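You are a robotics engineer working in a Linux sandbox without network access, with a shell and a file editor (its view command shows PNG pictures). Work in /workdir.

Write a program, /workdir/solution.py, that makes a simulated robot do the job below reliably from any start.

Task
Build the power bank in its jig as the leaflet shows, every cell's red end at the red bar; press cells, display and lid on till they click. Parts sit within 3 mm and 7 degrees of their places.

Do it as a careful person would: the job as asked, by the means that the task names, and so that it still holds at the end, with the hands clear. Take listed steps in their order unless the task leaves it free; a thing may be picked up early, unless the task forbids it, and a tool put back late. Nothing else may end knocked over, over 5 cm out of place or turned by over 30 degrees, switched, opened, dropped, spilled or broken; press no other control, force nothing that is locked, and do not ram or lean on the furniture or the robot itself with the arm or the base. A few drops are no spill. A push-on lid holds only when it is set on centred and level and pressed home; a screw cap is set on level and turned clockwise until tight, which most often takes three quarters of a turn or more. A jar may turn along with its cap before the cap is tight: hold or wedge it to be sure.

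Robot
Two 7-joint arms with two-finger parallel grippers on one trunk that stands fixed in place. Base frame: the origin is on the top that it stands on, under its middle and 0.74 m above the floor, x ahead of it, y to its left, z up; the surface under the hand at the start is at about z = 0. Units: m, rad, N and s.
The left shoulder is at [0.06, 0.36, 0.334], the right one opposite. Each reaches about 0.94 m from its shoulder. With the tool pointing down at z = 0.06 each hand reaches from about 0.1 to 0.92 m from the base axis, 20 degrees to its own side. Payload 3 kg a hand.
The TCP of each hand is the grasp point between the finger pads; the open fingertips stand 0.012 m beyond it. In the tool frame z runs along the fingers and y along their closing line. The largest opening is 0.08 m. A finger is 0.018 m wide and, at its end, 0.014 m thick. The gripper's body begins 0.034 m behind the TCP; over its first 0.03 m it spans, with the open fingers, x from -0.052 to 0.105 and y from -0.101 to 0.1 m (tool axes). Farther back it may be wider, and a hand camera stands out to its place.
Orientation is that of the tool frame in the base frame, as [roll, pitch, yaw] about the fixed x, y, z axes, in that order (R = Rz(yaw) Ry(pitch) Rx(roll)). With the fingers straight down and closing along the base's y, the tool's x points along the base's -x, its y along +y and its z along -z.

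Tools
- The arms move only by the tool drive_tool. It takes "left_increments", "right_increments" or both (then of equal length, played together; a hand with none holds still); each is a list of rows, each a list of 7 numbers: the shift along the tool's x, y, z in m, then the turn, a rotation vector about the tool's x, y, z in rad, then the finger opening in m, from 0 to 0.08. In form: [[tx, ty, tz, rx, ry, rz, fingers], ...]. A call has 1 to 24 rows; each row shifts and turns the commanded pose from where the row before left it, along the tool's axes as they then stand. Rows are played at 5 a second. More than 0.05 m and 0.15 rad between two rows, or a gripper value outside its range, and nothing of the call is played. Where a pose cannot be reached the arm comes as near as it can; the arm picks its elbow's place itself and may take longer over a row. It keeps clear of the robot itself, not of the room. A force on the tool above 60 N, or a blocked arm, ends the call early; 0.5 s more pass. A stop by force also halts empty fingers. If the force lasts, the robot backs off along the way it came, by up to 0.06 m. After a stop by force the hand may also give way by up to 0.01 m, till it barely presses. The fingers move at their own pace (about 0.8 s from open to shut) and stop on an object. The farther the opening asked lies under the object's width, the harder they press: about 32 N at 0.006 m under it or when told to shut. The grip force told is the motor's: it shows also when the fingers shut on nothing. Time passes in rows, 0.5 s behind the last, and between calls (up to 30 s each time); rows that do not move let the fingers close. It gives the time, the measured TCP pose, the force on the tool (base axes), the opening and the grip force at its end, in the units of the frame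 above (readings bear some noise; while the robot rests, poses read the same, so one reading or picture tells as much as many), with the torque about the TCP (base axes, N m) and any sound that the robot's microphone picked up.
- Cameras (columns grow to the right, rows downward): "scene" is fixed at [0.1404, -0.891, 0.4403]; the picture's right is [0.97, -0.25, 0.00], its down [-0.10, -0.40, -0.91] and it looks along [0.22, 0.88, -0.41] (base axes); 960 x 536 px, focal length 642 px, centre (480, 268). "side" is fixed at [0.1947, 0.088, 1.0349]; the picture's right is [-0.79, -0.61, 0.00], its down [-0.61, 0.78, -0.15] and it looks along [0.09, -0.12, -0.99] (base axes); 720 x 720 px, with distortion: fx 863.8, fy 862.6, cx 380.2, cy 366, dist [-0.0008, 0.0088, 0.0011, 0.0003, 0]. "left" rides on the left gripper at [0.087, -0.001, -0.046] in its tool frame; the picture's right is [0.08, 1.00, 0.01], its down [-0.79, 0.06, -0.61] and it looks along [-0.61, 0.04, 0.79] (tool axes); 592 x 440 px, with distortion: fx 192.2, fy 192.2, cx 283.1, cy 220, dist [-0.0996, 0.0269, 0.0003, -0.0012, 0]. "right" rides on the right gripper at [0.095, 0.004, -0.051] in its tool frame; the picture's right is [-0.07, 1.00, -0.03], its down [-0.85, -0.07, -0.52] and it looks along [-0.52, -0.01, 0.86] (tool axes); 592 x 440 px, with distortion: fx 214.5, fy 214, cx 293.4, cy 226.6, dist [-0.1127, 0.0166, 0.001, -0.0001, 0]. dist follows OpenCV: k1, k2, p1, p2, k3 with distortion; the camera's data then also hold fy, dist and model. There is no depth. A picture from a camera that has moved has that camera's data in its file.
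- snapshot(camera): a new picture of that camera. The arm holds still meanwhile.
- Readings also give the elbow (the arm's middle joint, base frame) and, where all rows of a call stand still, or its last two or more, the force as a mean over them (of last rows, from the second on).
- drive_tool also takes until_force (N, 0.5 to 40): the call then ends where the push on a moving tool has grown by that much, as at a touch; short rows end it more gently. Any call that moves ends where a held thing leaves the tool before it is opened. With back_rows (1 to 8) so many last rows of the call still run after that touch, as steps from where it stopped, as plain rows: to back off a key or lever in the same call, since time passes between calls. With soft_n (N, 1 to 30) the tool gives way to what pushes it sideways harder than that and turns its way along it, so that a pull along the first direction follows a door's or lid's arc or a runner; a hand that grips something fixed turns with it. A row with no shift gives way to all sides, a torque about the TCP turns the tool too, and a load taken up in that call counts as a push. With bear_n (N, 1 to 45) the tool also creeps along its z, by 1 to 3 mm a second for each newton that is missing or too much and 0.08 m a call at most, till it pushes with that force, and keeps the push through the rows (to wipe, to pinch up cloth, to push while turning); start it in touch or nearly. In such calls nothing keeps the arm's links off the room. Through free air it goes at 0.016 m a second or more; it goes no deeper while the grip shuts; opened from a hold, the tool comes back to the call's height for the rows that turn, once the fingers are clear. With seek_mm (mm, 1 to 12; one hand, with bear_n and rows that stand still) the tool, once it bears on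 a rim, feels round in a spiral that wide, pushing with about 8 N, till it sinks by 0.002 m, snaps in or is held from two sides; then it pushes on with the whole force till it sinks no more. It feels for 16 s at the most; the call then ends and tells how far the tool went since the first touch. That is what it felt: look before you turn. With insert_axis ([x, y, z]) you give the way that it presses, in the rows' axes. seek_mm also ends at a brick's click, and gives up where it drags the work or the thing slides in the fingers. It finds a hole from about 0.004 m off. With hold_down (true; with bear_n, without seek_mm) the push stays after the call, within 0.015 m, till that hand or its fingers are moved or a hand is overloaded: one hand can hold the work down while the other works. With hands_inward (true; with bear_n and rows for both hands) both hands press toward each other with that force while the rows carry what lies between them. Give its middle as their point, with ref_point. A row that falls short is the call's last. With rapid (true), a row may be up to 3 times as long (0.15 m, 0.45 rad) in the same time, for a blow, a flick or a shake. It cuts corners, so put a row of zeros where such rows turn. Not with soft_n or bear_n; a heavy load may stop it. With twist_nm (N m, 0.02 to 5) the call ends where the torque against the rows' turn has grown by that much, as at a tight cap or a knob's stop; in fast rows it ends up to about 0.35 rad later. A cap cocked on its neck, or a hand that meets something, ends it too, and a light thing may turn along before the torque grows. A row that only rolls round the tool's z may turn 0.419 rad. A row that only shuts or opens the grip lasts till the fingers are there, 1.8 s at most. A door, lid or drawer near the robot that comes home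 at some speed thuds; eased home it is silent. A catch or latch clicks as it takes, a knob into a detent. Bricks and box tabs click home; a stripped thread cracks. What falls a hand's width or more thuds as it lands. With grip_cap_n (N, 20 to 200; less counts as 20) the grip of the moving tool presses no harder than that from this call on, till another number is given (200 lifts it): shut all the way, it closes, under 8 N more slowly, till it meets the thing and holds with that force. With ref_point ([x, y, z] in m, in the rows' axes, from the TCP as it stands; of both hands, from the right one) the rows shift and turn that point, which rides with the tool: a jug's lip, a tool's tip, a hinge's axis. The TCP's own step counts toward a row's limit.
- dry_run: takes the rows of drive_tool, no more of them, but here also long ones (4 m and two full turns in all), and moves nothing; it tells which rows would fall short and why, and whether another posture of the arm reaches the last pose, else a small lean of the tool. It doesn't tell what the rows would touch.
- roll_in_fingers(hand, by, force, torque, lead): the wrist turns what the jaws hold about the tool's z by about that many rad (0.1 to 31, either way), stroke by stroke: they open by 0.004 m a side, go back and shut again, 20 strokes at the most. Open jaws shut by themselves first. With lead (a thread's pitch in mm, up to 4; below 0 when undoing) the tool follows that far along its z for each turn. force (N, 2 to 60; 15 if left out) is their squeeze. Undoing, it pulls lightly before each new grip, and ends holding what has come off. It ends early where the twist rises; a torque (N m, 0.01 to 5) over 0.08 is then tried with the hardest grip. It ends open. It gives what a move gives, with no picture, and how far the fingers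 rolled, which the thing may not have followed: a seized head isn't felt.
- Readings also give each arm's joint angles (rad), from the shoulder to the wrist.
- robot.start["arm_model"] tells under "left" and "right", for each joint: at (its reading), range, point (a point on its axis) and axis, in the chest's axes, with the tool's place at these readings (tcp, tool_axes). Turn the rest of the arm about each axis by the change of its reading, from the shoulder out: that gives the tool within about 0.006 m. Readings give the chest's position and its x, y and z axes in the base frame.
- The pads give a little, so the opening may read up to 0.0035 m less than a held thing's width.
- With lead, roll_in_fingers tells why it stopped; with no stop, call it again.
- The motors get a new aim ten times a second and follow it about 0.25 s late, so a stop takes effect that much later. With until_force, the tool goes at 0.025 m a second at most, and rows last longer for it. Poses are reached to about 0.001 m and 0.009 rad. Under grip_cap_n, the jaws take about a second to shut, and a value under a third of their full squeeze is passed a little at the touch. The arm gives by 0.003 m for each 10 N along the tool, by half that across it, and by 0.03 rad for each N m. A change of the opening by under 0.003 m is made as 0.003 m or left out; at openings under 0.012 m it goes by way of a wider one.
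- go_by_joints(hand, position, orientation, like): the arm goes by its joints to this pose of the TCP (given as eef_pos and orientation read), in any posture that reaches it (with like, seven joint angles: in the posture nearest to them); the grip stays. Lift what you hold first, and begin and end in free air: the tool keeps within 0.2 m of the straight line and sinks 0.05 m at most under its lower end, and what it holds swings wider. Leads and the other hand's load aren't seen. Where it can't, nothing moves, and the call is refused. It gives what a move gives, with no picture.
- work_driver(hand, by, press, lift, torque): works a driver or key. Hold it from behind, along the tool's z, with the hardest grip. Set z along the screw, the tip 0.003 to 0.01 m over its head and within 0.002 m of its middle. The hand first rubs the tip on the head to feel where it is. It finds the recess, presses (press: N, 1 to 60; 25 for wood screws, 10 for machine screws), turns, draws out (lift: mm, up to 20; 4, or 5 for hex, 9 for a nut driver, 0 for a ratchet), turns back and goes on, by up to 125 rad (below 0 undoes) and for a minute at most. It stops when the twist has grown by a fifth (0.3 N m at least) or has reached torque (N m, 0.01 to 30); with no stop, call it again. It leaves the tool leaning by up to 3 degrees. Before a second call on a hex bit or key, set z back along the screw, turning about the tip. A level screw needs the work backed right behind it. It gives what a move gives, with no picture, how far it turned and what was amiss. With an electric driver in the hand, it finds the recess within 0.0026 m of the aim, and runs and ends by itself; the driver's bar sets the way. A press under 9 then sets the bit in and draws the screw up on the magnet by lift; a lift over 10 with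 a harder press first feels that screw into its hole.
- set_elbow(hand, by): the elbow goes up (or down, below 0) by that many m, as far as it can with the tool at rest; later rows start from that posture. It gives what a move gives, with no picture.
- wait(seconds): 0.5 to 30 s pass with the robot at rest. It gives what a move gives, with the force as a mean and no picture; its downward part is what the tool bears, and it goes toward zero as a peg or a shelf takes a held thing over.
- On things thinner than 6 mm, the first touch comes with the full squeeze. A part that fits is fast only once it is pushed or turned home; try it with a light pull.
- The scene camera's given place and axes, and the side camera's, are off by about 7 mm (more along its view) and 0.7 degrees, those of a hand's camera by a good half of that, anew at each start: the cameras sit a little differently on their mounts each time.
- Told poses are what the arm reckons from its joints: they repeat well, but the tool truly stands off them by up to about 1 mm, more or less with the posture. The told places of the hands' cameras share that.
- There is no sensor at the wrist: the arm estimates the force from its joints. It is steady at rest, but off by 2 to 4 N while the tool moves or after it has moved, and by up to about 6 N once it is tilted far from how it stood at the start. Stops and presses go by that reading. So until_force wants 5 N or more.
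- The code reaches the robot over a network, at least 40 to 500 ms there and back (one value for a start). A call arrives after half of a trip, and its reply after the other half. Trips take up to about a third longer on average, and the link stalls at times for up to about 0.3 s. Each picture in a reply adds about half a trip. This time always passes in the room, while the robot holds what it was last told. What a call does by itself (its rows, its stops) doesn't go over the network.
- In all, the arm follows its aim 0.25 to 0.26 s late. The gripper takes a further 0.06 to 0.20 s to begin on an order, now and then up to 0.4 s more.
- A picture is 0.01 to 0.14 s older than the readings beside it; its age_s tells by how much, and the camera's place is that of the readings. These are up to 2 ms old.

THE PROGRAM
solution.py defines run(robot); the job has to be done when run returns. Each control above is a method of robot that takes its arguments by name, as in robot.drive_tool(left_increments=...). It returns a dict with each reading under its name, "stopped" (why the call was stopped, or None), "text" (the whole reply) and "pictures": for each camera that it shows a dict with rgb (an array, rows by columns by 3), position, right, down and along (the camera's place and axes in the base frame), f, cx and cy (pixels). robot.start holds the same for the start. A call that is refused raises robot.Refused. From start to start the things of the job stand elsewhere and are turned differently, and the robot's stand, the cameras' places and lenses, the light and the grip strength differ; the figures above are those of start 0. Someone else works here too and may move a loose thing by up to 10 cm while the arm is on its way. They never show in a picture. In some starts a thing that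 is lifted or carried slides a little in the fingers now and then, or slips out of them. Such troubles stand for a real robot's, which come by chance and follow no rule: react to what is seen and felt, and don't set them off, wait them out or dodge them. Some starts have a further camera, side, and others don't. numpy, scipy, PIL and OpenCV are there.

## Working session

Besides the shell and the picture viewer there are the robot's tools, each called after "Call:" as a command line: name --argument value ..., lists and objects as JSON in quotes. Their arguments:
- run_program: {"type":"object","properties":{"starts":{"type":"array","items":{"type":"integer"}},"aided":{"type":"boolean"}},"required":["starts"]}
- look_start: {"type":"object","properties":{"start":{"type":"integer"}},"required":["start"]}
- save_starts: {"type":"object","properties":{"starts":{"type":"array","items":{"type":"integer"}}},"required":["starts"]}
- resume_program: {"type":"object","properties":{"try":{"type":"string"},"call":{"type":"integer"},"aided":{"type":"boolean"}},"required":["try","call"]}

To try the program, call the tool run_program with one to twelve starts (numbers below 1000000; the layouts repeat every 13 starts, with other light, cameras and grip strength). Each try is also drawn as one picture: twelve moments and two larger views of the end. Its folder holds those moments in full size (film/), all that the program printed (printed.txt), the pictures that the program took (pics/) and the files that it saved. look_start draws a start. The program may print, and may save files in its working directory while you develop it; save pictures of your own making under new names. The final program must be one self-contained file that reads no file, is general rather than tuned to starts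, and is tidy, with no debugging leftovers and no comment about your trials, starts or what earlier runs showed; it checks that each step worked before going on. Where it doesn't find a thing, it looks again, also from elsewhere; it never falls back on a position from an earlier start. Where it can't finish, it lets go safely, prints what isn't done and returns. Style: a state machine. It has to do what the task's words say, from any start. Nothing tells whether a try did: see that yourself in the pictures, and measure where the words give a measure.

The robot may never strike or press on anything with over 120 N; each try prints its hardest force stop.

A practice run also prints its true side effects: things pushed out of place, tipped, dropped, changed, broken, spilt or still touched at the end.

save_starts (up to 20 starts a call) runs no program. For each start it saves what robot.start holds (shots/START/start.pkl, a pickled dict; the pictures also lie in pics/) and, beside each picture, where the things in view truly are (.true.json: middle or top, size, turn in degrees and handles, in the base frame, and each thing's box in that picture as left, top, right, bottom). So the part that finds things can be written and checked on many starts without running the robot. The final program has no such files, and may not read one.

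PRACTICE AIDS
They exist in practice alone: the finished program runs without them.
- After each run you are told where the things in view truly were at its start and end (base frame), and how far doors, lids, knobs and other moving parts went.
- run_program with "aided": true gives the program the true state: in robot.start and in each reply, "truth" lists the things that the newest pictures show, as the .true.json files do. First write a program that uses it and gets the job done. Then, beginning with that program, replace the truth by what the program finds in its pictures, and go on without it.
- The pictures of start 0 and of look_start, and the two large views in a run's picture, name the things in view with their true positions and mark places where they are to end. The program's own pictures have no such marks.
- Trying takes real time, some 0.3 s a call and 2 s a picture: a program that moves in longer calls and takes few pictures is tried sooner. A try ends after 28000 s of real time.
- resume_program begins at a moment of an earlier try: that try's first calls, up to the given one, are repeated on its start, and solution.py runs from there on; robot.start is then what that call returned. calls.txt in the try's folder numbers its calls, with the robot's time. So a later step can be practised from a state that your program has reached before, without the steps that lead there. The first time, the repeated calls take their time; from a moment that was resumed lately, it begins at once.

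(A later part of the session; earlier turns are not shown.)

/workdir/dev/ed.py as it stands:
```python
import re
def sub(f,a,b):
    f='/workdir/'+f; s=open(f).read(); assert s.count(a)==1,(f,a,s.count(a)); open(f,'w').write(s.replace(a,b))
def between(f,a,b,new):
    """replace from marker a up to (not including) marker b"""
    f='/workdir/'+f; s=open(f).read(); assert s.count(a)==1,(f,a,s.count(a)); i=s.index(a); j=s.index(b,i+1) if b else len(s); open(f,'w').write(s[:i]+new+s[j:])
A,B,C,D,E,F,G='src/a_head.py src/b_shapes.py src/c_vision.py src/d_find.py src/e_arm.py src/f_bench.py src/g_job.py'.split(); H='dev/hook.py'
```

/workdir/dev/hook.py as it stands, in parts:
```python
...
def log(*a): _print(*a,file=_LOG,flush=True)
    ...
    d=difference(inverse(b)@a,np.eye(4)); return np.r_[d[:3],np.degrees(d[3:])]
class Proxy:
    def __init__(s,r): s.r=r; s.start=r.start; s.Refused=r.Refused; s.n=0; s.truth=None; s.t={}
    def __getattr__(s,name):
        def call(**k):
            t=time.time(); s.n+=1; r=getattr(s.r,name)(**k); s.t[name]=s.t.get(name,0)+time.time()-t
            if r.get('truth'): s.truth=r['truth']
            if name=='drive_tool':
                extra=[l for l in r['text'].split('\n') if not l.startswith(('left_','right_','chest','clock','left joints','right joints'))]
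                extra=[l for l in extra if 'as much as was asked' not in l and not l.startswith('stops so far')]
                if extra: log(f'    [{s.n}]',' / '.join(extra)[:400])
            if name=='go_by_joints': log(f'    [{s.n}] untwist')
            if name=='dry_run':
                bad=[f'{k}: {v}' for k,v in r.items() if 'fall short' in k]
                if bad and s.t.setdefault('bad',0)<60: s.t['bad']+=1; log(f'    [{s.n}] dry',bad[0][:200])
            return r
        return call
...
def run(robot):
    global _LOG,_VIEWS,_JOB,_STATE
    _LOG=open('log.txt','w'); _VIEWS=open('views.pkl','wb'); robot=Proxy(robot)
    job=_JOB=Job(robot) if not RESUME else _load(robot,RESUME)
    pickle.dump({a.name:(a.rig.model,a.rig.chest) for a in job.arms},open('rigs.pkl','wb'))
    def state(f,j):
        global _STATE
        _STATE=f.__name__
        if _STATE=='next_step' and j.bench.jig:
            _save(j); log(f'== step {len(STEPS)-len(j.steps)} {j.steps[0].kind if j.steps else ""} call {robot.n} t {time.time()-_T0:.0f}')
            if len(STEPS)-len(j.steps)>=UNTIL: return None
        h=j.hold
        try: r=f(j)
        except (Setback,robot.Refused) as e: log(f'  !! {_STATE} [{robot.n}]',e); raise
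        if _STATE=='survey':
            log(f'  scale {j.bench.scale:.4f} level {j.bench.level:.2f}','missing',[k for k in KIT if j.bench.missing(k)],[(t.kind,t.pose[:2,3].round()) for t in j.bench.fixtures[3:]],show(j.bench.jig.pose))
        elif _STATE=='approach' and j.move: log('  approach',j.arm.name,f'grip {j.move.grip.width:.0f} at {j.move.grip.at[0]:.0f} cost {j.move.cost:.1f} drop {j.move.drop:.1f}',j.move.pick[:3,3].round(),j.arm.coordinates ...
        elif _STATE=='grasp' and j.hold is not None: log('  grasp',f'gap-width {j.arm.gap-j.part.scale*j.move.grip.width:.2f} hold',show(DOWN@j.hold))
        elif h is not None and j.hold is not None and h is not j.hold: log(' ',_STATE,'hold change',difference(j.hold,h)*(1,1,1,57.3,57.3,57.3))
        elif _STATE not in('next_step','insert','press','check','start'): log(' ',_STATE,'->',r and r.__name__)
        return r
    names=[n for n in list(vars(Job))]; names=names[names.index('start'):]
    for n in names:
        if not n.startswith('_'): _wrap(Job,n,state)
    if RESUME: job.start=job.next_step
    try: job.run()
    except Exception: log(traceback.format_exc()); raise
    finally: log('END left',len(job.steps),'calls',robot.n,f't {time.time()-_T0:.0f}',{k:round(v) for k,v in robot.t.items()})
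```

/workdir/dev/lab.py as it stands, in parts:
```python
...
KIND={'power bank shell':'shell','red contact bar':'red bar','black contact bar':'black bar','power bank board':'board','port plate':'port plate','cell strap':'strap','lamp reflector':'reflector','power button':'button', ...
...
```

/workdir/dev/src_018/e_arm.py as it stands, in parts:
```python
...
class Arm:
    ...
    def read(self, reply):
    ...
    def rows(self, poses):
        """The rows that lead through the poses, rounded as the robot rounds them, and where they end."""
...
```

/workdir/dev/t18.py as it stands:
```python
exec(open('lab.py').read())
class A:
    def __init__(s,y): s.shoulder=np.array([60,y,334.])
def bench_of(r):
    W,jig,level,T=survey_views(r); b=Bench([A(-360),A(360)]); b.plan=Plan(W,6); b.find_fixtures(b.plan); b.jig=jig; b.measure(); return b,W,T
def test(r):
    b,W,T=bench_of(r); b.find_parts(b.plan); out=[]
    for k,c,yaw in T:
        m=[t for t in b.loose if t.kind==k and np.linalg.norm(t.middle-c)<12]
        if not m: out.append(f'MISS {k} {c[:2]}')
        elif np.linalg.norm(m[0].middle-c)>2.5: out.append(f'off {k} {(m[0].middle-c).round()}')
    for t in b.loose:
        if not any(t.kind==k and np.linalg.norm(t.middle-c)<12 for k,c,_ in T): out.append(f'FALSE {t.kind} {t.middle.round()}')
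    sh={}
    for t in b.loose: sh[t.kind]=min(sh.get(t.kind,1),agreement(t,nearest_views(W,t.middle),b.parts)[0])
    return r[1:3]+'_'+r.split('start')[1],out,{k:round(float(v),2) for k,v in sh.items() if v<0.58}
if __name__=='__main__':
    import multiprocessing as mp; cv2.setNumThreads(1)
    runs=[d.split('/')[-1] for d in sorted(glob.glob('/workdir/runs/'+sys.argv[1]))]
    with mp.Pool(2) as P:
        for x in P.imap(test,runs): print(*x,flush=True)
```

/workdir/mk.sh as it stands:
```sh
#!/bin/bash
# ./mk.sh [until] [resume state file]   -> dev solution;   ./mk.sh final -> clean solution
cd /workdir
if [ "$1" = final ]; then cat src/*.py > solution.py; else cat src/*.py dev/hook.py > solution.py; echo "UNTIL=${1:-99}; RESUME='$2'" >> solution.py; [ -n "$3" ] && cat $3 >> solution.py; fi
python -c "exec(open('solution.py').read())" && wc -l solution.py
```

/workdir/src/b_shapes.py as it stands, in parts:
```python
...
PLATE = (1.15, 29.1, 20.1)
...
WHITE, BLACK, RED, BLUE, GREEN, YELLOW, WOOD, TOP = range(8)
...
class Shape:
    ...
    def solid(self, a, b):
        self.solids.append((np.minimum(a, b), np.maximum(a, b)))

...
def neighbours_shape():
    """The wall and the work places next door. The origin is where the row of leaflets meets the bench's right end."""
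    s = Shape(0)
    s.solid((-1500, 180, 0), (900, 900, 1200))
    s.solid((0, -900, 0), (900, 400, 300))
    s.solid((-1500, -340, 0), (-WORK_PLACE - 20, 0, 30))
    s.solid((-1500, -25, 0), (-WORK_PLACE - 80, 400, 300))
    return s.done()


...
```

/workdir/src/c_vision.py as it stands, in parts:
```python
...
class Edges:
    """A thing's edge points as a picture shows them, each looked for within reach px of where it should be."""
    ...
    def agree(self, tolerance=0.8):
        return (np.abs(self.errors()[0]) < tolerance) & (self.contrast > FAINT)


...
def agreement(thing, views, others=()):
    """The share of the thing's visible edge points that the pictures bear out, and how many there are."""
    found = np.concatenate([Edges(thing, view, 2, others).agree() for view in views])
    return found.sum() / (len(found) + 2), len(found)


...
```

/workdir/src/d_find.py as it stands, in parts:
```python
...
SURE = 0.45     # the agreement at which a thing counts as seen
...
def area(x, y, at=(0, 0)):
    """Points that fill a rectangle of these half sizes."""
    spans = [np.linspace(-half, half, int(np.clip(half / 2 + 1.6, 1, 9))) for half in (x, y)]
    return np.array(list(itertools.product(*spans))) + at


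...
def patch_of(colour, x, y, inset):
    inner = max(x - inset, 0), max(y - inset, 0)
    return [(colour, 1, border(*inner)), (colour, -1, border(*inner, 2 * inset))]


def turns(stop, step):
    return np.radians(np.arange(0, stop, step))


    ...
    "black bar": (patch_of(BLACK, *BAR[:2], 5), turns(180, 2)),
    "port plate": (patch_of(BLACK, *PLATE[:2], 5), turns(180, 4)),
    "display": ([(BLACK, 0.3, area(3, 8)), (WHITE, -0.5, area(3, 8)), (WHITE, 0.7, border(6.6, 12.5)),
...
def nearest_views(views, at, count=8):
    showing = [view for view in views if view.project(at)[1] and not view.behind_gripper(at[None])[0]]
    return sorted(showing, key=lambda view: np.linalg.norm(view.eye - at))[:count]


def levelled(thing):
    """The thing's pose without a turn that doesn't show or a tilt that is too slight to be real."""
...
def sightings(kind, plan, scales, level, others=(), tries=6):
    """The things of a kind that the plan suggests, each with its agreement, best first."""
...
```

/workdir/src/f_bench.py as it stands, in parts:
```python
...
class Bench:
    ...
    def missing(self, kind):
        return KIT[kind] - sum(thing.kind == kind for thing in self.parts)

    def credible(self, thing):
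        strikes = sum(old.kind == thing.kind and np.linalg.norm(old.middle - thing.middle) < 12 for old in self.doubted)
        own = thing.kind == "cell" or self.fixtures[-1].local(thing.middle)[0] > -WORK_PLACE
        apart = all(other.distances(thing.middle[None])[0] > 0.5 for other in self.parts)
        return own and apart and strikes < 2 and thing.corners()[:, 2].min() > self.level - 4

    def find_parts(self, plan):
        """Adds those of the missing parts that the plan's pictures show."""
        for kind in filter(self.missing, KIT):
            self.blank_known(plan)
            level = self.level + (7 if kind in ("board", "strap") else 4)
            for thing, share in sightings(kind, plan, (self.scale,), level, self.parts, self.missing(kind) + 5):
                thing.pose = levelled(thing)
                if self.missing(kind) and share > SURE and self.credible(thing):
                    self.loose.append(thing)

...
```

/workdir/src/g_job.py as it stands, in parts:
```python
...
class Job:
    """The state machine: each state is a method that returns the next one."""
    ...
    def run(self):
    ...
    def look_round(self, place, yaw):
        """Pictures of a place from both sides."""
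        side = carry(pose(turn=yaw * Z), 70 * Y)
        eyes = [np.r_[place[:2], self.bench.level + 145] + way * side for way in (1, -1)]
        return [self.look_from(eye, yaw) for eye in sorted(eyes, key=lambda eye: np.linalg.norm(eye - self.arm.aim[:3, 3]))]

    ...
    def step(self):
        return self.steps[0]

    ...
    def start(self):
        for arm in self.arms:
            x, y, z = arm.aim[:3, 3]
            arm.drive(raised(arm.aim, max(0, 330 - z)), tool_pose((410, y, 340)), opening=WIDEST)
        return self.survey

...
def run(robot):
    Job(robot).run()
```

View /workdir/v/a.png

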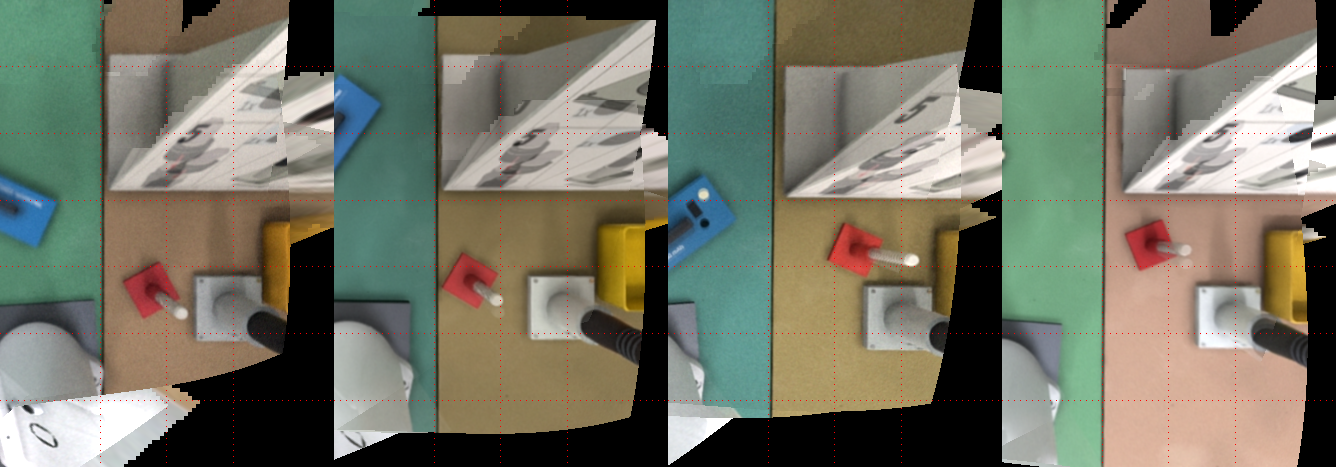

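```bash
cd /workdir && cat > /tmp/e.py <<'E'
exec(open('/workdir/dev/ed.py').read())
sub(B,'''    s.solid((0, -900, 0), (900, 400, 300))
''','''    for x, y, height in ((0, -900, 100), (0, -160, 180), (0, -115, 300), (120, -900, 300)):
        s.solid((x, y, 0), (900, 400, height))
''')
sub(D,'''"port plate": (patch_of(BLACK, *PLATE[:2], 5), turns(180, 4)),''','''"port plate": (patch_of(BLACK, *PLATE[:2], 5) + [(TOP, -0.4, area(0, PLATE[1] - 5))], turns(180, 4)),''')
sub(F,'''            for thing, share in sightings(kind, plan, (self.scale,), level, self.parts, self.missing(kind) + 5):
                thing.pose = levelled(thing)
                if self.missing(kind) and share > SURE and self.credible(thing):''','''            for thing, _ in sightings(kind, plan, (self.scale,), level, self.parts, self.missing(kind) + 8):
                thing.pose = levelled(thing)
                share = agreement(thing, nearest_views(plan.views, thing.middle), self.parts)[0]
                if self.missing(kind) and share > SURE and self.credible(thing):''')
sub(C,'''found = np.concatenate([Edges(thing, view, 2, others).agree() for view in views])
    return found.sum() / (len(found) + 2), len(found)''','''found = [agrees for view in views for agrees in Edges(thing, view, 2, others).agree()]
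    return sum(found) / (len(found) + 2), len(found)''')
sub(H,'''            t=time.time(); s.n+=1; r=getattr(s.r,name)(**k);''','''            if name=='drive_tool' and _sabotage(k):
                key=next(x for x in k if x.endswith('increments')); rows=k[key]; i=_RNG.integers(1,len(rows)); rows=[list(x) for x in rows[:i+3]]
                for x in rows[i:]: x[6]=min(.08,_JOB.width/1000+.012)
                s.r.drive_tool(**{key:rows}); r=dict(s.r.drive_tool(**{key:[[0]*7]*3})); s.n+=2; r['stopped']='SABOTAGE: the held thing left the tool'
                log(f'    [{s.n}] sabotage left the tool at',np.round(1000*np.array(r[key.replace('increments','eef_pos')]))); return r
            t=time.time(); s.n+=1; r=getattr(s.r,name)(**k);''')
sub(H,'class Proxy:','''DROPS={}; _RNG=None
def _sabotage(k):
    j=_JOB
    if _STATE!='bring' or j.aside is not None or j.pecks or not DROPS.get(j.part.kind) or len(next(v for x,v in k.items() if x.endswith('increments')))<5: return False
    DROPS[j.part.kind]-=1; return True
def SETUP(job): pass
class Proxy:''')
sub(H,'''    global _LOG,_VIEWS,_JOB,_STATE
''','''    global _LOG,_VIEWS,_JOB,_STATE,_RNG
    _RNG=np.random.default_rng(int(sum(p['rgb'].sum() for p in robot.start.get('pictures',{}).values())))
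''')
sub(H,'''    try: job.run()
''','''    SETUP(job)
    try: job.run()
''')
E
python /tmp/e.py; cat > dev/p2.py <<'E'
PATIENCE=14
def SETUP(job):
    DROPS.update({'red bar':int(_RNG.random()<.5),'black bar':int(_RNG.random()<.6),'port plate':int(_RNG.random()<.7),'cell':1,'strap':1,'display':2,'reflector':2,'button':2,'board':int(_RNG.random()<.35),'lid':int(_RNG.random()<.3)})
    search,give_up=Job.search,Job.give_up; seen={}
    def skip(j):
        log('  SKIP',j.step.kind); j.steps.pop(0); j.effort=j.presses=0; j.tried=[]; j.last_seen=None; return j.next_step
    def search2(j):
        if j.last_seen is None and j.step.kind not in('cell','board','shell') and seen.get(len(j.steps)): return skip(j)
        place=j.last_seen; r=search(j)
        if place is not None and j.step.kind!='cell':
            seen[len(j.steps)]=1
            for x in j.robot.truth or []:
                if KIND.get(x['name'])==j.step.kind and x['tilt']>10: j.look_round(1000*np.array(x['centre']),j.yaw)
        return r
    def give_up2(j):
        r=give_up(j); return r if j.step.kind in('board','shell') else skip(j)
    Job.search,Job.give_up=search2,give_up2
E
cd dev && timeout 550 python t18.py '018_*'; cd .. && ./mk.sh 99 '' dev/p2.py
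```

```text
18_26 [] {}
18_27 [] {'red bar': 0.51}
18_28 ['off red bar [-2.  1.  3.]'] {}
18_29 [] {'display': 0.5}
18_30 [] {}
18_31 [] {}
18_32 [] {}
18_33 ['off red bar [-0. -1.  4.]'] {'red bar': 0.51}
18_34 ['FALSE display [489.  34.  -2.]'] {}
18_35 [] {}
18_37 [] {}
18_38 [] {}
2039 solution.py
```

Call:
run_program --starts '[39,40,41,43,44,45,46,47,48,49,50,51]' --aided true

```text
start 39: the program ran to its end; ended at 1705 s after 1186 calls; force stops 0; side effects: none; picture: runs/019_start39/film.png
truly, at the start (base frame, m): power bank shell middle [0.453, -0.061, 0.011], turned -91.0 degrees; red contact bar middle [0.451, 0.163, 0.012], turned -84.0 degrees; black contact bar middle [0.412, 0.158, 0.012], turned -84.0 degrees; power bank board middle [0.391, -0.222, 0.016], turned -84.0 degrees; port plate middle [0.264, -0.249, 0.014], turned 6.0 degrees; cell strap middle [0.325, -0.274, 0.012], turned -84.0 degrees; lamp reflector middle [0.248, -0.212, 0.009], turned 105.0 degrees; power button middle [0.35, -0.374, 0.007], turned 166.0 degrees; round cell middle [0.392, 0.309, 0.009], turned -90.0 degrees; round cell middle [0.343, 0.151, 0.013], turned -84.0 degrees; round cell middle [0.398, 0.046, 0.009], turned 117.0 degrees; round cell middle [0.232, 0.288, 0.009], turned 134.0 degrees; round cell middle [0.245, 0.14, 0.013], turned -84.0 degrees; round cell middle [0.209, 0.057, 0.013], turned 17.0 degrees; charge display middle [0.344, -0.456, 0.005], turned 12.0 degrees; power bank lid middle [0.282, -0.073, 0.022], turned -166.0 degrees
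truly, at the end (base frame, m): power bank shell middle [0.3, -0.066, 0.019], turned -84.0 degrees; red contact bar middle [0.331, -0.039, 0.018], turned -84.0 degrees; black contact bar middle [0.263, -0.046, 0.018], turned -84.0 degrees; power bank board middle [0.307, -0.131, 0.022], turned -84.0 degrees; port plate middle [0.297, -0.17, 0.014], turned -76.0 degrees; cell strap middle [0.297, -0.041, 0.029], turned -83.0 degrees; lamp reflector middle [0.324, -0.139, 0.025], turned -114.0 degrees; power button middle [0.288, -0.13, 0.028], turned 170.0 degrees; round cell middle [0.296, -0.031, 0.019], turned -84.0 degrees; round cell middle [0.293, -0.009, 0.019], turned -83.0 degrees; round cell middle [0.301, -0.075, 0.019], turned -84.0 degrees; round cell middle [0.303, -0.097, 0.019], turned -83.0 degrees; round cell middle [0.298, -0.053, 0.019], turned -83.0 degrees; round cell middle [0.291, 0.013, 0.019], turned -84.0 degrees; charge display middle [0.35, -0.366, 0.007], turned -126.0 degrees; power bank lid middle [0.3, -0.066, 0.036], turned -83.0 degrees
Not done: port plate, cell, cell, cell,

start 40: the program ran to its end; ended at 1843 s after 1846 calls; force stops 0; side effects: none; picture: runs/019_start40/film.png
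truly, at the start (base frame, m): power bank shell middle [0.413, -0.166, 0.006], turned -88.0 degrees; red contact bar middle [0.466, 0.049, 0.007], turned -86.0 degrees; black contact bar middle [0.425, 0.046, 0.007], turned -86.0 degrees; power bank board middle [0.381, -0.331, 0.011], turned -86.0 degrees; port plate middle [0.248, -0.352, 0.009], turned 4.0 degrees; cell strap middle [0.31, -0.382, 0.007], turned -86.0 degrees; lamp reflector middle [0.078, -0.225, 0.0], turned 49.0 degrees; power button middle [0.229, -0.523, 0.002], turned -3.0 degrees; round cell middle [0.255, 0.192, 0.004], turned 142.0 degrees; round cell middle [0.352, 0.042, 0.008], turned -86.0 degrees; round cell middle [0.481, -0.023, 0.008], turned -13.0 degrees; round cell middle [0.144, -0.067, 0.004], turned 138.0 degrees; round cell middle [0.249, 0.036, 0.008], turned -86.0 degrees; round cell middle [0.236, -0.043, 0.008], turned 105.0 degrees; charge display middle [0.228, -0.224, 0.0], turned -178.0 degrees; power bank lid middle [0.491, -0.469, 0.015], turned -6.0 degrees
truly, at the end (base frame, m): power bank shell middle [0.297, -0.172, 0.015], turned -86.0 degrees; red contact bar middle [0.377, 0.174, -0.004], turned -167.0 degrees; black contact bar middle [0.259, -0.15, 0.014], turned -86.0 degrees; power bank board middle [0.301, -0.241, 0.017], turned -87.0 degrees; port plate middle [0.275, -0.302, 0.003], turned -87.0 degrees; cell strap middle [0.308, -0.284, 0.016], turned -96.0 degrees; lamp reflector middle [0.078, -0.225, 0.0], turned 49.0 degrees; power button middle [0.289, -0.488, 0.0], turned 79.0 degrees; round cell middle [0.299, -0.205, 0.014], turned -86.0 degrees; round cell middle [0.291, -0.09, 0.014], turned -87.0 degrees; round cell middle [0.297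, -0.182, 0.014], turned -86.0 degrees; round cell middle [0.296, -0.159, 0.014], turned -86.0 degrees; round cell middle [0.294, -0.136, 0.014], turned -86.0 degrees; round cell middle [0.236, -0.043, 0.008], turned 105.0 degrees; charge display middle [0.275, -0.238, 0.023], turned 118.0 degrees; power bank lid middle [0.491, -0.469, 0.015], turned -6.0 degrees
Not done: red bar, black bar, board, por
Not done: cell, cell, cell, cell, cell, 
Not done: display, reflector, button, li
Not done: reflector, button, lid
Not done: lid

start 41: the program ran to its end; ended at 1719 s after 1591 calls; force stops 0; side effects: none; picture: runs/019_start41/film.png
truly, at the start (base frame, m): power bank shell middle [0.463, 0.022, 0.008], turned -101.0 degrees; red contact bar middle [0.515, 0.235, 0.009], turned -94.0 degrees; black contact bar middle [0.477, 0.238, 0.009], turned -94.0 degrees; power bank board middle [0.38, -0.129, 0.012], turned -100.0 degrees; port plate middle [0.256, -0.121, 0.011], turned -10.0 degrees; cell strap middle [0.306, -0.16, 0.009], turned -100.0 degrees; lamp reflector middle [0.408, -0.3, 0.002], turned 50.0 degrees; power button middle [0.124, -0.074, 0.003], turned 153.0 degrees; round cell middle [0.321, 0.386, 0.006], turned -108.0 degrees; round cell middle [0.41, 0.243, 0.01], turned -94.0 degrees; round cell middle [0.407, 0.193, 0.01], turned -94.0 degrees; round cell middle [0.159, 0.243, 0.006], turned 33.0 degrees; round cell middle [0.242, 0.22, 0.008], turned -75.0 degrees; round cell middle [0.214, 0.134, 0.006], turned -150.0 degrees; charge display middle [0.551, -0.24, 0.002], turned 17.0 degrees; power bank lid middle [0.317, -0.307, 0.013], turned 62.0 degrees
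truly, at the end (base frame, m): power bank shell middle [0.33, 0.036, 0.015], turned -94.0 degrees; red contact bar middle [0.364, 0.056, 0.015], turned -94.0 degrees; black contact bar middle [0.299, 0.061, 0.015], turned -93.0 degrees; power bank board middle [0.326, -0.027, 0.018], turned -94.0 degrees; port plate middle [0.325, -0.05, 0.016], turned -93.0 degrees; cell strap middle [0.355, -0.022, 0.018], turned -22.0 degrees; lamp reflector middle [0.341, -0.039, 0.019], turned 17.0 degrees; power button middle [0.234, 0.037, 0.003], turned 164.0 degrees; round cell middle [0.331, 0.049, 0.015], turned -94.0 degrees; round cell middle [0.333, 0.091, 0.015], turned -93.0 degrees; round cell middle [0.335, 0.112, 0.015], turned 86.0 degrees; round cell middle [0.328, 0.007, 0.015], turned -94.0 degrees; round cell middle [0.329, 0.028, 0.015], turned -94.0 degrees; round cell middle [0.332, 0.07, 0.015], turned -94.0 degrees; charge display middle [0.235, -0.012, 0.002], turned -92.0 degrees; power bank lid middle [0.33, 0.036, 0.031], turned -93.0 degrees
Not done: display, reflector, button, li
Not done: button, lid

start 43: the program ran to its end; ended at 1881 s after 1592 calls; force stops 3, the hardest at 108 N; side effects: none; picture: runs/019_start43/film.png
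truly, at the start (base frame, m): power bank shell middle [0.461, -0.002, 0.002], turned -88.0 degrees; red contact bar middle [0.491, 0.217, 0.003], turned -91.0 degrees; black contact bar middle [0.449, 0.218, 0.003], turned -91.0 degrees; power bank board middle [0.375, -0.153, 0.007], turned -91.0 degrees; port plate middle [0.238, -0.165, 0.005], turned -1.0 degrees; cell strap middle [0.298, -0.2, 0.003], turned -91.0 degrees; lamp reflector middle [0.218, -0.211, 0.0], turned -79.0 degrees; power button middle [0.23, 0.073, -0.003], turned 102.0 degrees; round cell middle [0.427, 0.36, 0.0], turned -126.0 degrees; round cell middle [0.375, 0.22, 0.004], turned -91.0 degrees; round cell middle [0.374, 0.165, 0.004], turned -91.0 degrees; round cell middle [0.277, 0.347, -0.001], turned -131.0 degrees; round cell middle [0.269, 0.222, 0.004], turned -91.0 degrees; round cell middle [0.269, 0.167, 0.004], turned -91.0 degrees; charge display middle [0.144, -0.16, -0.005], turned 96.0 degrees; power bank lid middle [0.388, -0.333, 0.008], turned 13.0 degrees
truly, at the end (base frame, m): power bank shell middle [0.303, 0.011, 0.011], turned -91.0 degrees; red contact bar middle [0.34, 0.035, 0.01], turned -91.0 degrees; black contact bar middle [0.371, 0.125, -0.003], turned -76.0 degrees; power bank board middle [0.301, -0.059, 0.013], turned -91.0 degrees; port plate middle [0.301, -0.085, 0.011], turned -91.0 degrees; cell strap middle [0.301, 0.012, 0.021], turned -116.0 degrees; lamp reflector middle [0.26, -0.158, 0.0], turned -112.0 degrees; power button middle [0.237, 0.056, -0.004], turned 21.0 degrees; round cell middle [0.304, 0.072, 0.01], turned -91.0 degrees; round cell middle [0.304, 0.048, 0.01], turned -91.0 degrees; round cell middle [0.305,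 0.095, 0.011], turned -91.0 degrees; round cell middle [0.303, -0.022, 0.01], turned -91.0 degrees; round cell middle [0.303, 0.001, 0.01], turned -91.0 degrees; round cell middle [0.303, 0.025, 0.01], turned -91.0 degrees; charge display middle [0.311, -0.053, 0.017], turned 53.0 degrees; power bank lid middle [0.299, 0.005, 0.03], turned -92.0 degrees
Not done: display, reflector, button, li
Not done: lid

start 44: the program ran to its end; ended at 1210 s after 1137 calls; force stops 0; side effects: none; picture: runs/019_start44/film.png
truly, at the start (base frame, m): power bank shell middle [0.447, 0.035, 0.003], turned -90.0 degrees; red contact bar middle [0.463, 0.232, 0.004], turned -89.0 degrees; black contact bar middle [0.425, 0.232, 0.004], turned -89.0 degrees; power bank board middle [0.369, -0.146, 0.008], turned -89.0 degrees; port plate middle [0.245, -0.16, 0.006], turned 1.0 degrees; cell strap middle [0.301, -0.19, 0.004], turned -89.0 degrees; lamp reflector middle [0.147, -0.118, -0.003], turned 91.0 degrees; power button middle [0.213, -0.077, -0.001], turned 84.0 degrees; round cell middle [0.318, 0.368, 0.001], turned 147.0 degrees; round cell middle [0.358, 0.231, 0.005], turned -89.0 degrees; round cell middle [0.338, 0.141, 0.003], turned -115.0 degrees; round cell middle [0.175, 0.257, 0.001], turned -119.0 degrees; round cell middle [0.066, 0.14, 0.001], turned -91.0 degrees; round cell middle [0.164, 0.041, 0.001], turned 68.0 degrees; charge display middle [0.368, -0.072, -0.003], turned -166.0 degrees; power bank lid middle [0.395, -0.323, 0.008], turned 145.0 degrees
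truly, at the end (base frame, m): power bank shell middle [0.26, 0.01, 0.011], turned -134.0 degrees; red contact bar middle [0.448, 0.196, 0.001], turned -127.0 degrees; black contact bar middle [0.258, 0.045, 0.019], turned -90.0 degrees; power bank board middle [0.298, -0.05, 0.005], turned -92.0 degrees; port plate middle [0.245, -0.16, 0.006], turned 1.0 degrees; cell strap middle [0.301, -0.19, 0.004], turned -89.0 degrees; lamp reflector middle [0.147, -0.118, -0.003], turned 91.0 degrees; power button middle [0.212, -0.077, -0.001], turned 84.0 degrees; round cell middle [0.318, 0.368, 0.001], turned 147.0 degrees; round cell middle [0.356, 0.231, 0.005], turned -89.0 degrees; round cell middle [0.338, 0.141, 0.003], turned -114.0 degrees; round cell middle [0.175, 0.257, 0.001], turned -119.0 degrees; round cell middle [0.066, 0.14, 0.001], turned -91.0 degrees; round cell middle [0.164, 0.041, 0.001], turned 68.0 degrees; charge display middle [0.368, -0.072, -0.003], turned -166.0 degrees; power bank lid middle [0.441, -0.348, 0.006], turned 30.0 degrees
Not done: red bar, black bar, board, por
Not done: black bar, board, port plate, 
Not done: board, port plate, cell, cell,

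start 45: the program crashed; ended at 1521 s after 1334 calls; force stops 0; side effects: pb bar red is still touched; pb bar black is still touched; picture: runs/019_start45/film.png
truly, at the start (base frame, m): power bank shell middle [0.446, -0.065, 0.002], turned -98.0 degrees; red contact bar middle [0.462, 0.195, 0.003], turned -102.0 degrees; black contact bar middle [0.421, 0.203, 0.003], turned -102.0 degrees; power bank board middle [0.354, -0.207, 0.007], turned -97.0 degrees; port plate middle [0.217, -0.204, 0.005], turned -7.0 degrees; cell strap middle [0.273, -0.245, 0.003], turned -97.0 degrees; lamp reflector middle [0.31, -0.155, 0.004], turned 81.0 degrees; power button middle [0.158, -0.399, -0.003], turned -121.0 degrees; round cell middle [0.315, 0.281, 0.004], turned -10.0 degrees; round cell middle [0.349, 0.219, 0.004], turned -102.0 degrees; round cell middle [0.393, 0.048, 0.0], turned -28.0 degrees; round cell middle [0.286, 0.324, 0.003], turned 20.0 degrees; round cell middle [0.172, 0.245, 0.002], turned 84.0 degrees; round cell middle [0.2, 0.111, 0.0], turned 127.0 degrees; charge display middle [0.13, -0.054, -0.005], turned 85.0 degrees; power bank lid middle [0.375, -0.397, 0.011], turned 71.0 degrees
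truly, at the end (base frame, m): power bank shell middle [0.37, -0.476, 0.356], turned -90.0 degrees; red contact bar middle [0.405, -0.451, 0.357], turned -90.0 degrees; black contact bar middle [0.334, -0.45, 0.357], turned -90.0 degrees; power bank board middle [0.37, -0.546, 0.356], turned -90.0 degrees; port plate middle [0.27, -0.154, 0.0], turned -97.0 degrees; cell strap middle [0.273, -0.245, 0.003], turned -97.0 degrees; lamp reflector middle [0.311, -0.156, 0.004], turned 82.0 degrees; round cell middle [0.315, 0.281, 0.004], turned -10.0 degrees; round cell middle [0.37, -0.462, 0.363], turned -91.0 degrees; round cell middle [0.37, -0.392, 0.36], turned -90.0 degrees; round cell middle [0.286, 0.324, 0.003], turned 20.0 degrees; round cell middle [0.172, 0.245, 0.002], turned 84.0 degrees; round cell middle [0.37, -0.438, 0.358], turned -91.0 degrees; charge display middle [0.13, -0.054, -0.005], turned 85.0 degrees; power bank lid middle [0.375, -0.397, 0.011], turned 71.0 degrees; parts mat middle [0.333, -0.252, -0.004], turned -97.0 degrees
Not done: cell, cell, cell, cell, cell, 
Not done: cell, cell, cell, cell, cell, 
Not done: cell, cell, cell, cell, strap,
Traceback (most recent call last):
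  File "solution.py", line 2019, in run
    try: job.run()
         ~~~~~~~^^
  File "solution.py", line 1456, in run
    state = state()
  File "solution.py", line 1941, in g
    def g(self,*a,**k): return after(f,self,*a,**k)
                               ~~~~~^^^^^^^^^^^^^^^
  File "solution.py", line 2005, in state
    try: r=f(j)
           ~^^^
  File "solution.py", line 1874, in recover
    self.lose()
    ~~~~~~~~~^^
  File "solution.py", line 1661, in lose
    self.bench.loose.remove(self.part)
    ~~~~~~~~~~~~~~~~~~~~~~~^^^^^^^^^^^
ValueError: list.remove(x): x not in list

start 46: the program ran to its end; ended at 2009 s after 1230 calls; force stops 0; side effects: none; picture: runs/019_start46/film.png
truly, at the start (base frame, m): power bank shell middle [0.458, -0.008, 0.003], turned -104.0 degrees; red contact bar middle [0.49, 0.196, 0.004], turned -87.0 degrees; black contact bar middle [0.453, 0.194, 0.004], turned -87.0 degrees; power bank board middle [0.357, -0.197, 0.007], turned -84.0 degrees; port plate middle [0.236, -0.223, 0.006], turned 6.0 degrees; cell strap middle [0.294, -0.247, 0.004], turned -84.0 degrees; lamp reflector middle [0.249, -0.028, -0.003], turned 29.0 degrees; power button middle [0.203, -0.103, -0.001], turned 59.0 degrees; round cell middle [0.299, 0.299, 0.001], turned 114.0 degrees; round cell middle [0.386, 0.191, 0.005], turned -87.0 degrees; round cell middle [0.353, 0.11, 0.004], turned -54.0 degrees; round cell middle [0.18, 0.229, 0.001], turned 135.0 degrees; round cell middle [0.291, 0.187, 0.005], turned -87.0 degrees; round cell middle [0.195, 0.055, 0.001], turned -66.0 degrees; charge display middle [0.212, -0.371, -0.003], turned 118.0 degrees; power bank lid middle [0.439, -0.231, 0.016], turned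 -84.0 degrees
truly, at the end (base frame, m): power bank shell middle [0.328, -0.022, 0.011], turned -87.0 degrees; red contact bar middle [0.36, 0.002, 0.01], turned -87.0 degrees; black contact bar middle [0.424, 0.084, -0.004], turned -55.0 degrees; power bank board middle [0.331, -0.085, 0.013], turned -89.0 degrees; port plate middle [0.259, -0.209, -0.003], turned -15.0 degrees; cell strap middle [0.319, -0.063, 0.019], turned -86.0 degrees; lamp reflector middle [0.311, -0.074, 0.025], turned -60.0 degrees; power button middle [0.208, -0.096, -0.003], turned 50.0 degrees; round cell middle [0.329, -0.051, 0.01], turned -87.0 degrees; round cell middle [0.326, 0.012, 0.01], turned 92.0 degrees; round cell middle [0.378, 0.324, 0.001], turned -74.0 degrees; round cell middle [0.328, -0.03, 0.01], turned -88.0 degrees; round cell middle [0.325, 0.033, 0.01], turned -87.0 degrees; round cell middle [0.327, -0.009, 0.01], turned -88.0 degrees; charge display middle [0.445, -0.123, -0.003], turned -114.0 degrees; power bank lid middle [0.378, -0.38, 0.006], turned -4.0 degrees
Not done: black bar, board, port plate, 
Not done: port plate, cell, cell, cell, 
Not done: cell, cell, cell, cell, cell, 
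Not done: display, reflector, button, li
Not done: reflector, button, lid
Not done: lid

start 47: the program ran to its end; ended at 1154 s after 911 calls; force stops 0; side effects: none; picture: runs/019_start47/film.png
truly, at the start (base frame, m): power bank shell middle [0.457, -0.075, 0.008], turned -90.0 degrees; red contact bar middle [0.525, 0.123, 0.009], turned -95.0 degrees; black contact bar middle [0.483, 0.127, 0.009], turned -95.0 degrees; power bank board middle [0.383, -0.238, 0.013], turned -95.0 degrees; port plate middle [0.245, -0.24, 0.011], turned -5.0 degrees; cell strap middle [0.303, -0.279, 0.009], turned -95.0 degrees; lamp reflector middle [0.434, -0.415, 0.001], turned -93.0 degrees; power button middle [0.548, -0.295, 0.003], turned -126.0 degrees; round cell middle [0.462, 0.269, 0.005], turned -132.0 degrees; round cell middle [0.409, 0.134, 0.01], turned -95.0 degrees; round cell middle [0.404, 0.079, 0.01], turned -95.0 degrees; round cell middle [0.337, 0.289, 0.005], turned -75.0 degrees; round cell middle [0.123, 0.15, 0.005], turned 18.0 degrees; round cell middle [0.177, 0.071, 0.005], turned 18.0 degrees; power bank lid middle [0.261, -0.41, 0.014], turned -57.0 degrees; leaflet middle [0.643, 0.011, 0.129], turned -94.0 degrees
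truly, at the end (base frame, m): power bank shell middle [0.322, -0.07, 0.016], turned -95.0 degrees; red contact bar middle [0.361, -0.049, 0.015], turned -95.0 degrees; black contact bar middle [0.288, -0.042, 0.015], turned -95.0 degrees; power bank board middle [0.316, -0.141, 0.019], turned -95.0 degrees; port plate middle [0.313, -0.165, 0.017], turned -95.0 degrees; cell strap middle [0.327, -0.137, 0.028], turned -82.0 degrees; lamp reflector middle [0.327, -0.298, 0.008], turned -120.0 degrees; power button middle [0.485, -0.196, 0.002], turned -39.0 degrees; round cell middle [0.325, -0.033, 0.016], turned 85.0 degrees; round cell middle [0.327, -0.009, 0.016], turned -95.0 degrees; round cell middle [0.329, 0.014, 0.016], turned -95.0 degrees; round cell middle [0.321, -0.08, 0.016], turned -95.0 degrees; round cell middle [0.319, -0.103, 0.016], turned -95.0 degrees; round cell middle [0.323, -0.056, 0.016], turned -95.0 degrees; charge display middle [0.226, -0.356, 0.005], turned 170.0 degrees; power bank lid middle [0.322, -0.07, 0.034], turned -95.0 degrees
Not done: display, reflector, button, li

start 48: the program ran to its end; ended at 3900 s after 3050 calls; force stops 16, the hardest at 71 N; side effects: none; picture: runs/019_start48/film.png
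truly, at the start (base frame, m): power bank shell middle [0.156, 0.014, 0.008], turned 102.0 degrees; red contact bar middle [0.447, 0.232, 0.009], turned -86.0 degrees; black contact bar middle [0.408, 0.229, 0.009], turned -86.0 degrees; power bank board middle [0.374, -0.151, 0.013], turned -86.0 degrees; port plate middle [0.249, -0.173, 0.011], turned 4.0 degrees; cell strap middle [0.308, -0.2, 0.009], turned -86.0 degrees; lamp reflector middle [0.402, -0.34, 0.002], turned -112.0 degrees; power button middle [0.392, 0.076, 0.004], turned 106.0 degrees; round cell middle [0.389, 0.372, 0.006], turned -42.0 degrees; round cell middle [0.34, 0.224, 0.01], turned -86.0 degrees; round cell middle [0.333, 0.152, 0.01], turned 96.0 degrees; round cell middle [0.278, 0.373, 0.006], turned -43.0 degrees; round cell middle [0.143, 0.2, 0.006], turned -167.0 degrees; round cell middle [0.247, 0.166, 0.01], turned -86.0 degrees; charge display middle [0.181, -0.285, 0.002], turned 130.0 degrees; power bank lid middle [0.46, -0.284, 0.017], turned 9.0 degrees
truly, at the end (base frame, m): power bank shell middle [0.288, 0.009, 0.016], turned -86.0 degrees; red contact bar middle [0.319, 0.035, 0.015], turned -86.0 degrees; black contact bar middle [0.295, 0.097, 0.021], turned -77.0 degrees; power bank board middle [0.293, -0.056, 0.019], turned -87.0 degrees; port plate middle [0.295, -0.079, 0.017], turned -86.0 degrees; cell strap middle [0.425, -0.044, -0.002], turned -166.0 degrees; lamp reflector middle [0.329, -0.314, 0.002], turned 132.0 degrees; power button middle [0.497, 0.05, 0.004], turned -147.0 degrees; round cell middle [0.411, 0.028, 0.006], turned -78.0 degrees; round cell middle [0.287, 0.022, 0.016], turned -86.0 degrees; round cell middle [0.29,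 -0.021, 0.016], turned -86.0 degrees; round cell middle [0.288, 0.0, 0.016], turned -85.0 degrees; round cell middle [0.143, 0.2, 0.006], turned -167.0 degrees; round cell middle [0.274, 0.035, 0.026], turned -85.0 degrees; charge display middle [0.181, -0.285, 0.002], turned 130.0 degrees; power bank lid middle [0.288, 0.011, 0.043], turned -87.0 degrees
Not done: black bar, board, port plate, 
Not done: cell, cell, cell, cell, cell, 
Not done: cell, cell, cell, cell, cell, 
Not done: cell, cell, cell, cell, strap,
Not done: strap, display, reflector, but
Not done: display, reflector, button, li
Not done: reflector, button, lid
Not done: button, lid
Not done: lid

start 49: the program did not end by itself; ended at 273 s after 219 calls; force stops 0; side effects: none; picture: runs/019_start49/film.png
truly, at the start (base frame, m): power bank shell middle [0.381, -0.033, 0.004], turned -98.0 degrees; red contact bar middle [0.409, 0.242, 0.005], turned -85.0 degrees; black contact bar middle [0.367, 0.239, 0.005], turned -85.0 degrees; power bank board middle [0.309, -0.19, 0.009], turned -95.0 degrees; port plate middle [0.172, -0.191, 0.007], turned -5.0 degrees; cell strap middle [0.23, -0.229, 0.005], turned -96.0 degrees; lamp reflector middle [0.12, -0.1, -0.002], turned -158.0 degrees; power button middle [0.114, -0.175, -0.001], turned 12.0 degrees; round cell middle [0.289, 0.288, 0.006], turned -85.0 degrees; round cell middle [0.294, 0.234, 0.006], turned -85.0 degrees; round cell middle [0.298, 0.179, 0.006], turned -85.0 degrees; round cell middle [0.213, 0.376, 0.002], turned 126.0 degrees; round cell middle [0.076, 0.2, 0.002], turned -133.0 degrees; round cell middle [0.18, 0.078, 0.002], turned 175.0 degrees; charge display middle [0.486,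 -0.3, -0.002], turned -82.0 degrees; power bank lid middle [0.3, -0.366, 0.01], turned -23.0 degrees
truly, at the end (base frame, m): power bank shell middle [0.259, -0.009, 0.013], turned -95.0 degrees; red contact bar middle [0.297, 0.014, 0.012], turned -95.0 degrees; black contact bar middle [0.336, 0.196, 0.005], turned -87.0 degrees; power bank board middle [0.309, -0.19, 0.009], turned -95.0 degrees; port plate middle [0.172, -0.191, 0.007], turned -5.0 degrees; cell strap middle [0.23, -0.229, 0.005], turned -96.0 degrees; lamp reflector middle [0.12, -0.1, -0.002], turned -158.0 degrees; power button middle [0.114, -0.175, -0.001], turned 12.0 degrees; round cell middle [0.289, 0.288, 0.006], turned -85.0 degrees; round cell middle [0.294, 0.234, 0.006], turned -85.0 degrees; round cell middle [0.298, 0.179, 0.006], turned -85.0 degrees; round cell middle [0.213, 0.376, 0.002], turned 126.0 degrees; round cell middle [0.076, 0.2, 0.002], turned -133.0 degrees; round cell middle [0.18, 0.078, 0.002], turned 175.0 degrees; charge display middle [0.486, -0.3, -0.002], turned -82.0 degrees; power bank lid middle [0.3, -0.366, 0.01], turned -23.0 degrees

start 50: the program ran to its end; ended at 2064 s after 1596 calls; force stops 1, the hardest at 60 N; side effects: none; picture: runs/019_start50/film.png
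truly, at the start (base frame, m): power bank shell middle [0.397, 0.016, 0.005], turned -94.0 degrees; red contact bar middle [0.463, 0.221, 0.006], turned -88.0 degrees; black contact bar middle [0.424, 0.22, 0.006], turned -88.0 degrees; power bank board middle [0.371, -0.157, 0.01], turned -88.0 degrees; port plate middle [0.244, -0.174, 0.008], turned 2.0 degrees; cell strap middle [0.302, -0.204, 0.006], turned -88.0 degrees; lamp reflector middle [0.163, 0.02, -0.001], turned 74.0 degrees; power button middle [0.323, -0.316, 0.001], turned -66.0 degrees; round cell middle [0.449, 0.36, 0.003], turned -162.0 degrees; round cell middle [0.355, 0.219, 0.007], turned -88.0 degrees; round cell middle [0.356, 0.168, 0.007], turned -88.0 degrees; round cell middle [0.29, 0.291, 0.007], turned 5.0 degrees; round cell middle [0.112, 0.11, 0.003], turned -16.0 degrees; round cell middle [0.258, 0.165, 0.007], turned -88.0 degrees; charge display middle [0.363, -0.353, -0.001], turned -120.0 degrees; power bank lid middle [0.453, -0.199, 0.019], turned -88.0 degrees
truly, at the end (base frame, m): power bank shell middle [0.293, 0.006, 0.013], turned -89.0 degrees; red contact bar middle [0.325, 0.031, 0.012], turned -89.0 degrees; black contact bar middle [0.284, 0.11, 0.017], turned -35.0 degrees; power bank board middle [0.295, -0.059, 0.016], turned -88.0 degrees; port plate middle [0.295, -0.082, 0.014], turned -89.0 degrees; cell strap middle [0.388, -0.046, 0.0], turned -171.0 degrees; lamp reflector middle [0.312, -0.069, 0.017], turned -167.0 degrees; power button middle [0.388, -0.311, -0.001], turned 69.0 degrees; round cell middle [0.449, 0.36, 0.003], turned -162.0 degrees; round cell middle [0.293, -0.024, 0.013], turned -88.0 degrees; round cell middle [0.293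, -0.002, 0.013], turned -89.0 degrees; round cell middle [0.29, 0.292, 0.007], turned 5.0 degrees; round cell middle [0.112, 0.11, 0.003], turned -16.0 degrees; round cell middle [0.259, 0.166, 0.007], turned -88.0 degrees; charge display middle [0.303, -0.048, 0.017], turned -88.0 degrees; power bank lid middle [0.292, 0.006, 0.033], turned -89.0 degrees
Not done: black bar, board, port plate, 
Not done: cell, cell, cell, cell, cell, 
Not done: cell, cell, cell, cell, cell, 
Not done: cell, cell, cell, cell, strap,
Not done: cell, cell, cell, strap, displ

start 51: the program ran to its end; ended at 1075 s after 956 calls; force stops 1, the hardest at 60 N; side effects: none; picture: runs/019_start51/film.png
truly, at the start (base frame, m): power bank shell middle [0.424, -0.042, 0.009], turned -93.0 degrees; red contact bar middle [0.398, 0.198, 0.01], turned -81.0 degrees; black contact bar middle [0.359, 0.192, 0.01], turned -81.0 degrees; power bank board middle [0.391, -0.264, 0.014], turned -82.0 degrees; port plate middle [0.267, -0.294, 0.012], turned 8.0 degrees; cell strap middle [0.328, -0.317, 0.01], turned -82.0 degrees; lamp reflector middle [0.353, -0.44, 0.003], turned 93.0 degrees; power button middle [0.171, -0.243, 0.005], turned -107.0 degrees; round cell middle [0.284, 0.233, 0.011], turned -81.0 degrees; round cell middle [0.291, 0.182, 0.011], turned -81.0 degrees; round cell middle [0.234, 0.121, 0.011], turned 91.0 degrees; round cell middle [0.187, 0.218, 0.011], turned -81.0 degrees; round cell middle [0.098, 0.114, 0.007], turned -132.0 degrees; round cell middle [0.18, -0.154, 0.007], turned 156.0 degrees; charge display middle [0.335, -0.242, 0.007], turned 34.0 degrees; power bank lid middle [0.521, -0.372, 0.015], turned 7.0 degrees
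truly, at the end (base frame, m): power bank shell middle [0.3, -0.081, 0.017], turned -84.0 degrees; red contact bar middle [0.331, -0.055, 0.016], turned -84.0 degrees; black contact bar middle [0.265, -0.061, 0.016], turned -84.0 degrees; power bank board middle [0.306, -0.146, 0.019], turned -85.0 degrees; port plate middle [0.309, -0.169, 0.018], turned -84.0 degrees; cell strap middle [0.321, -0.199, 0.019], turned -90.0 degrees; lamp reflector middle [0.346, -0.36, 0.007], turned 127.0 degrees; power button middle [0.289, -0.137, 0.026], turned -37.0 degrees; round cell middle [0.294, -0.025, 0.017], turned -84.0 degrees; round cell middle [0.292, -0.003, 0.017], turned -84.0 degrees; round cell middle [0.303, -0.111, 0.017], turned -83.0 degrees; round cell middle [0.301, -0.09, 0.017], turned -84.0 degrees; round cell middle [0.296, -0.046, 0.017], turned -84.0 degrees; round cell middle [0.299, -0.068, 0.017], turned -84.0 degrees; charge display middle [0.313, -0.135, 0.021], turned 94.0 degrees; power bank lid middle [0.523, -0.372, 0.015], turned 8.0 degrees
Not done: reflector, button, lid
Not done: lid
```

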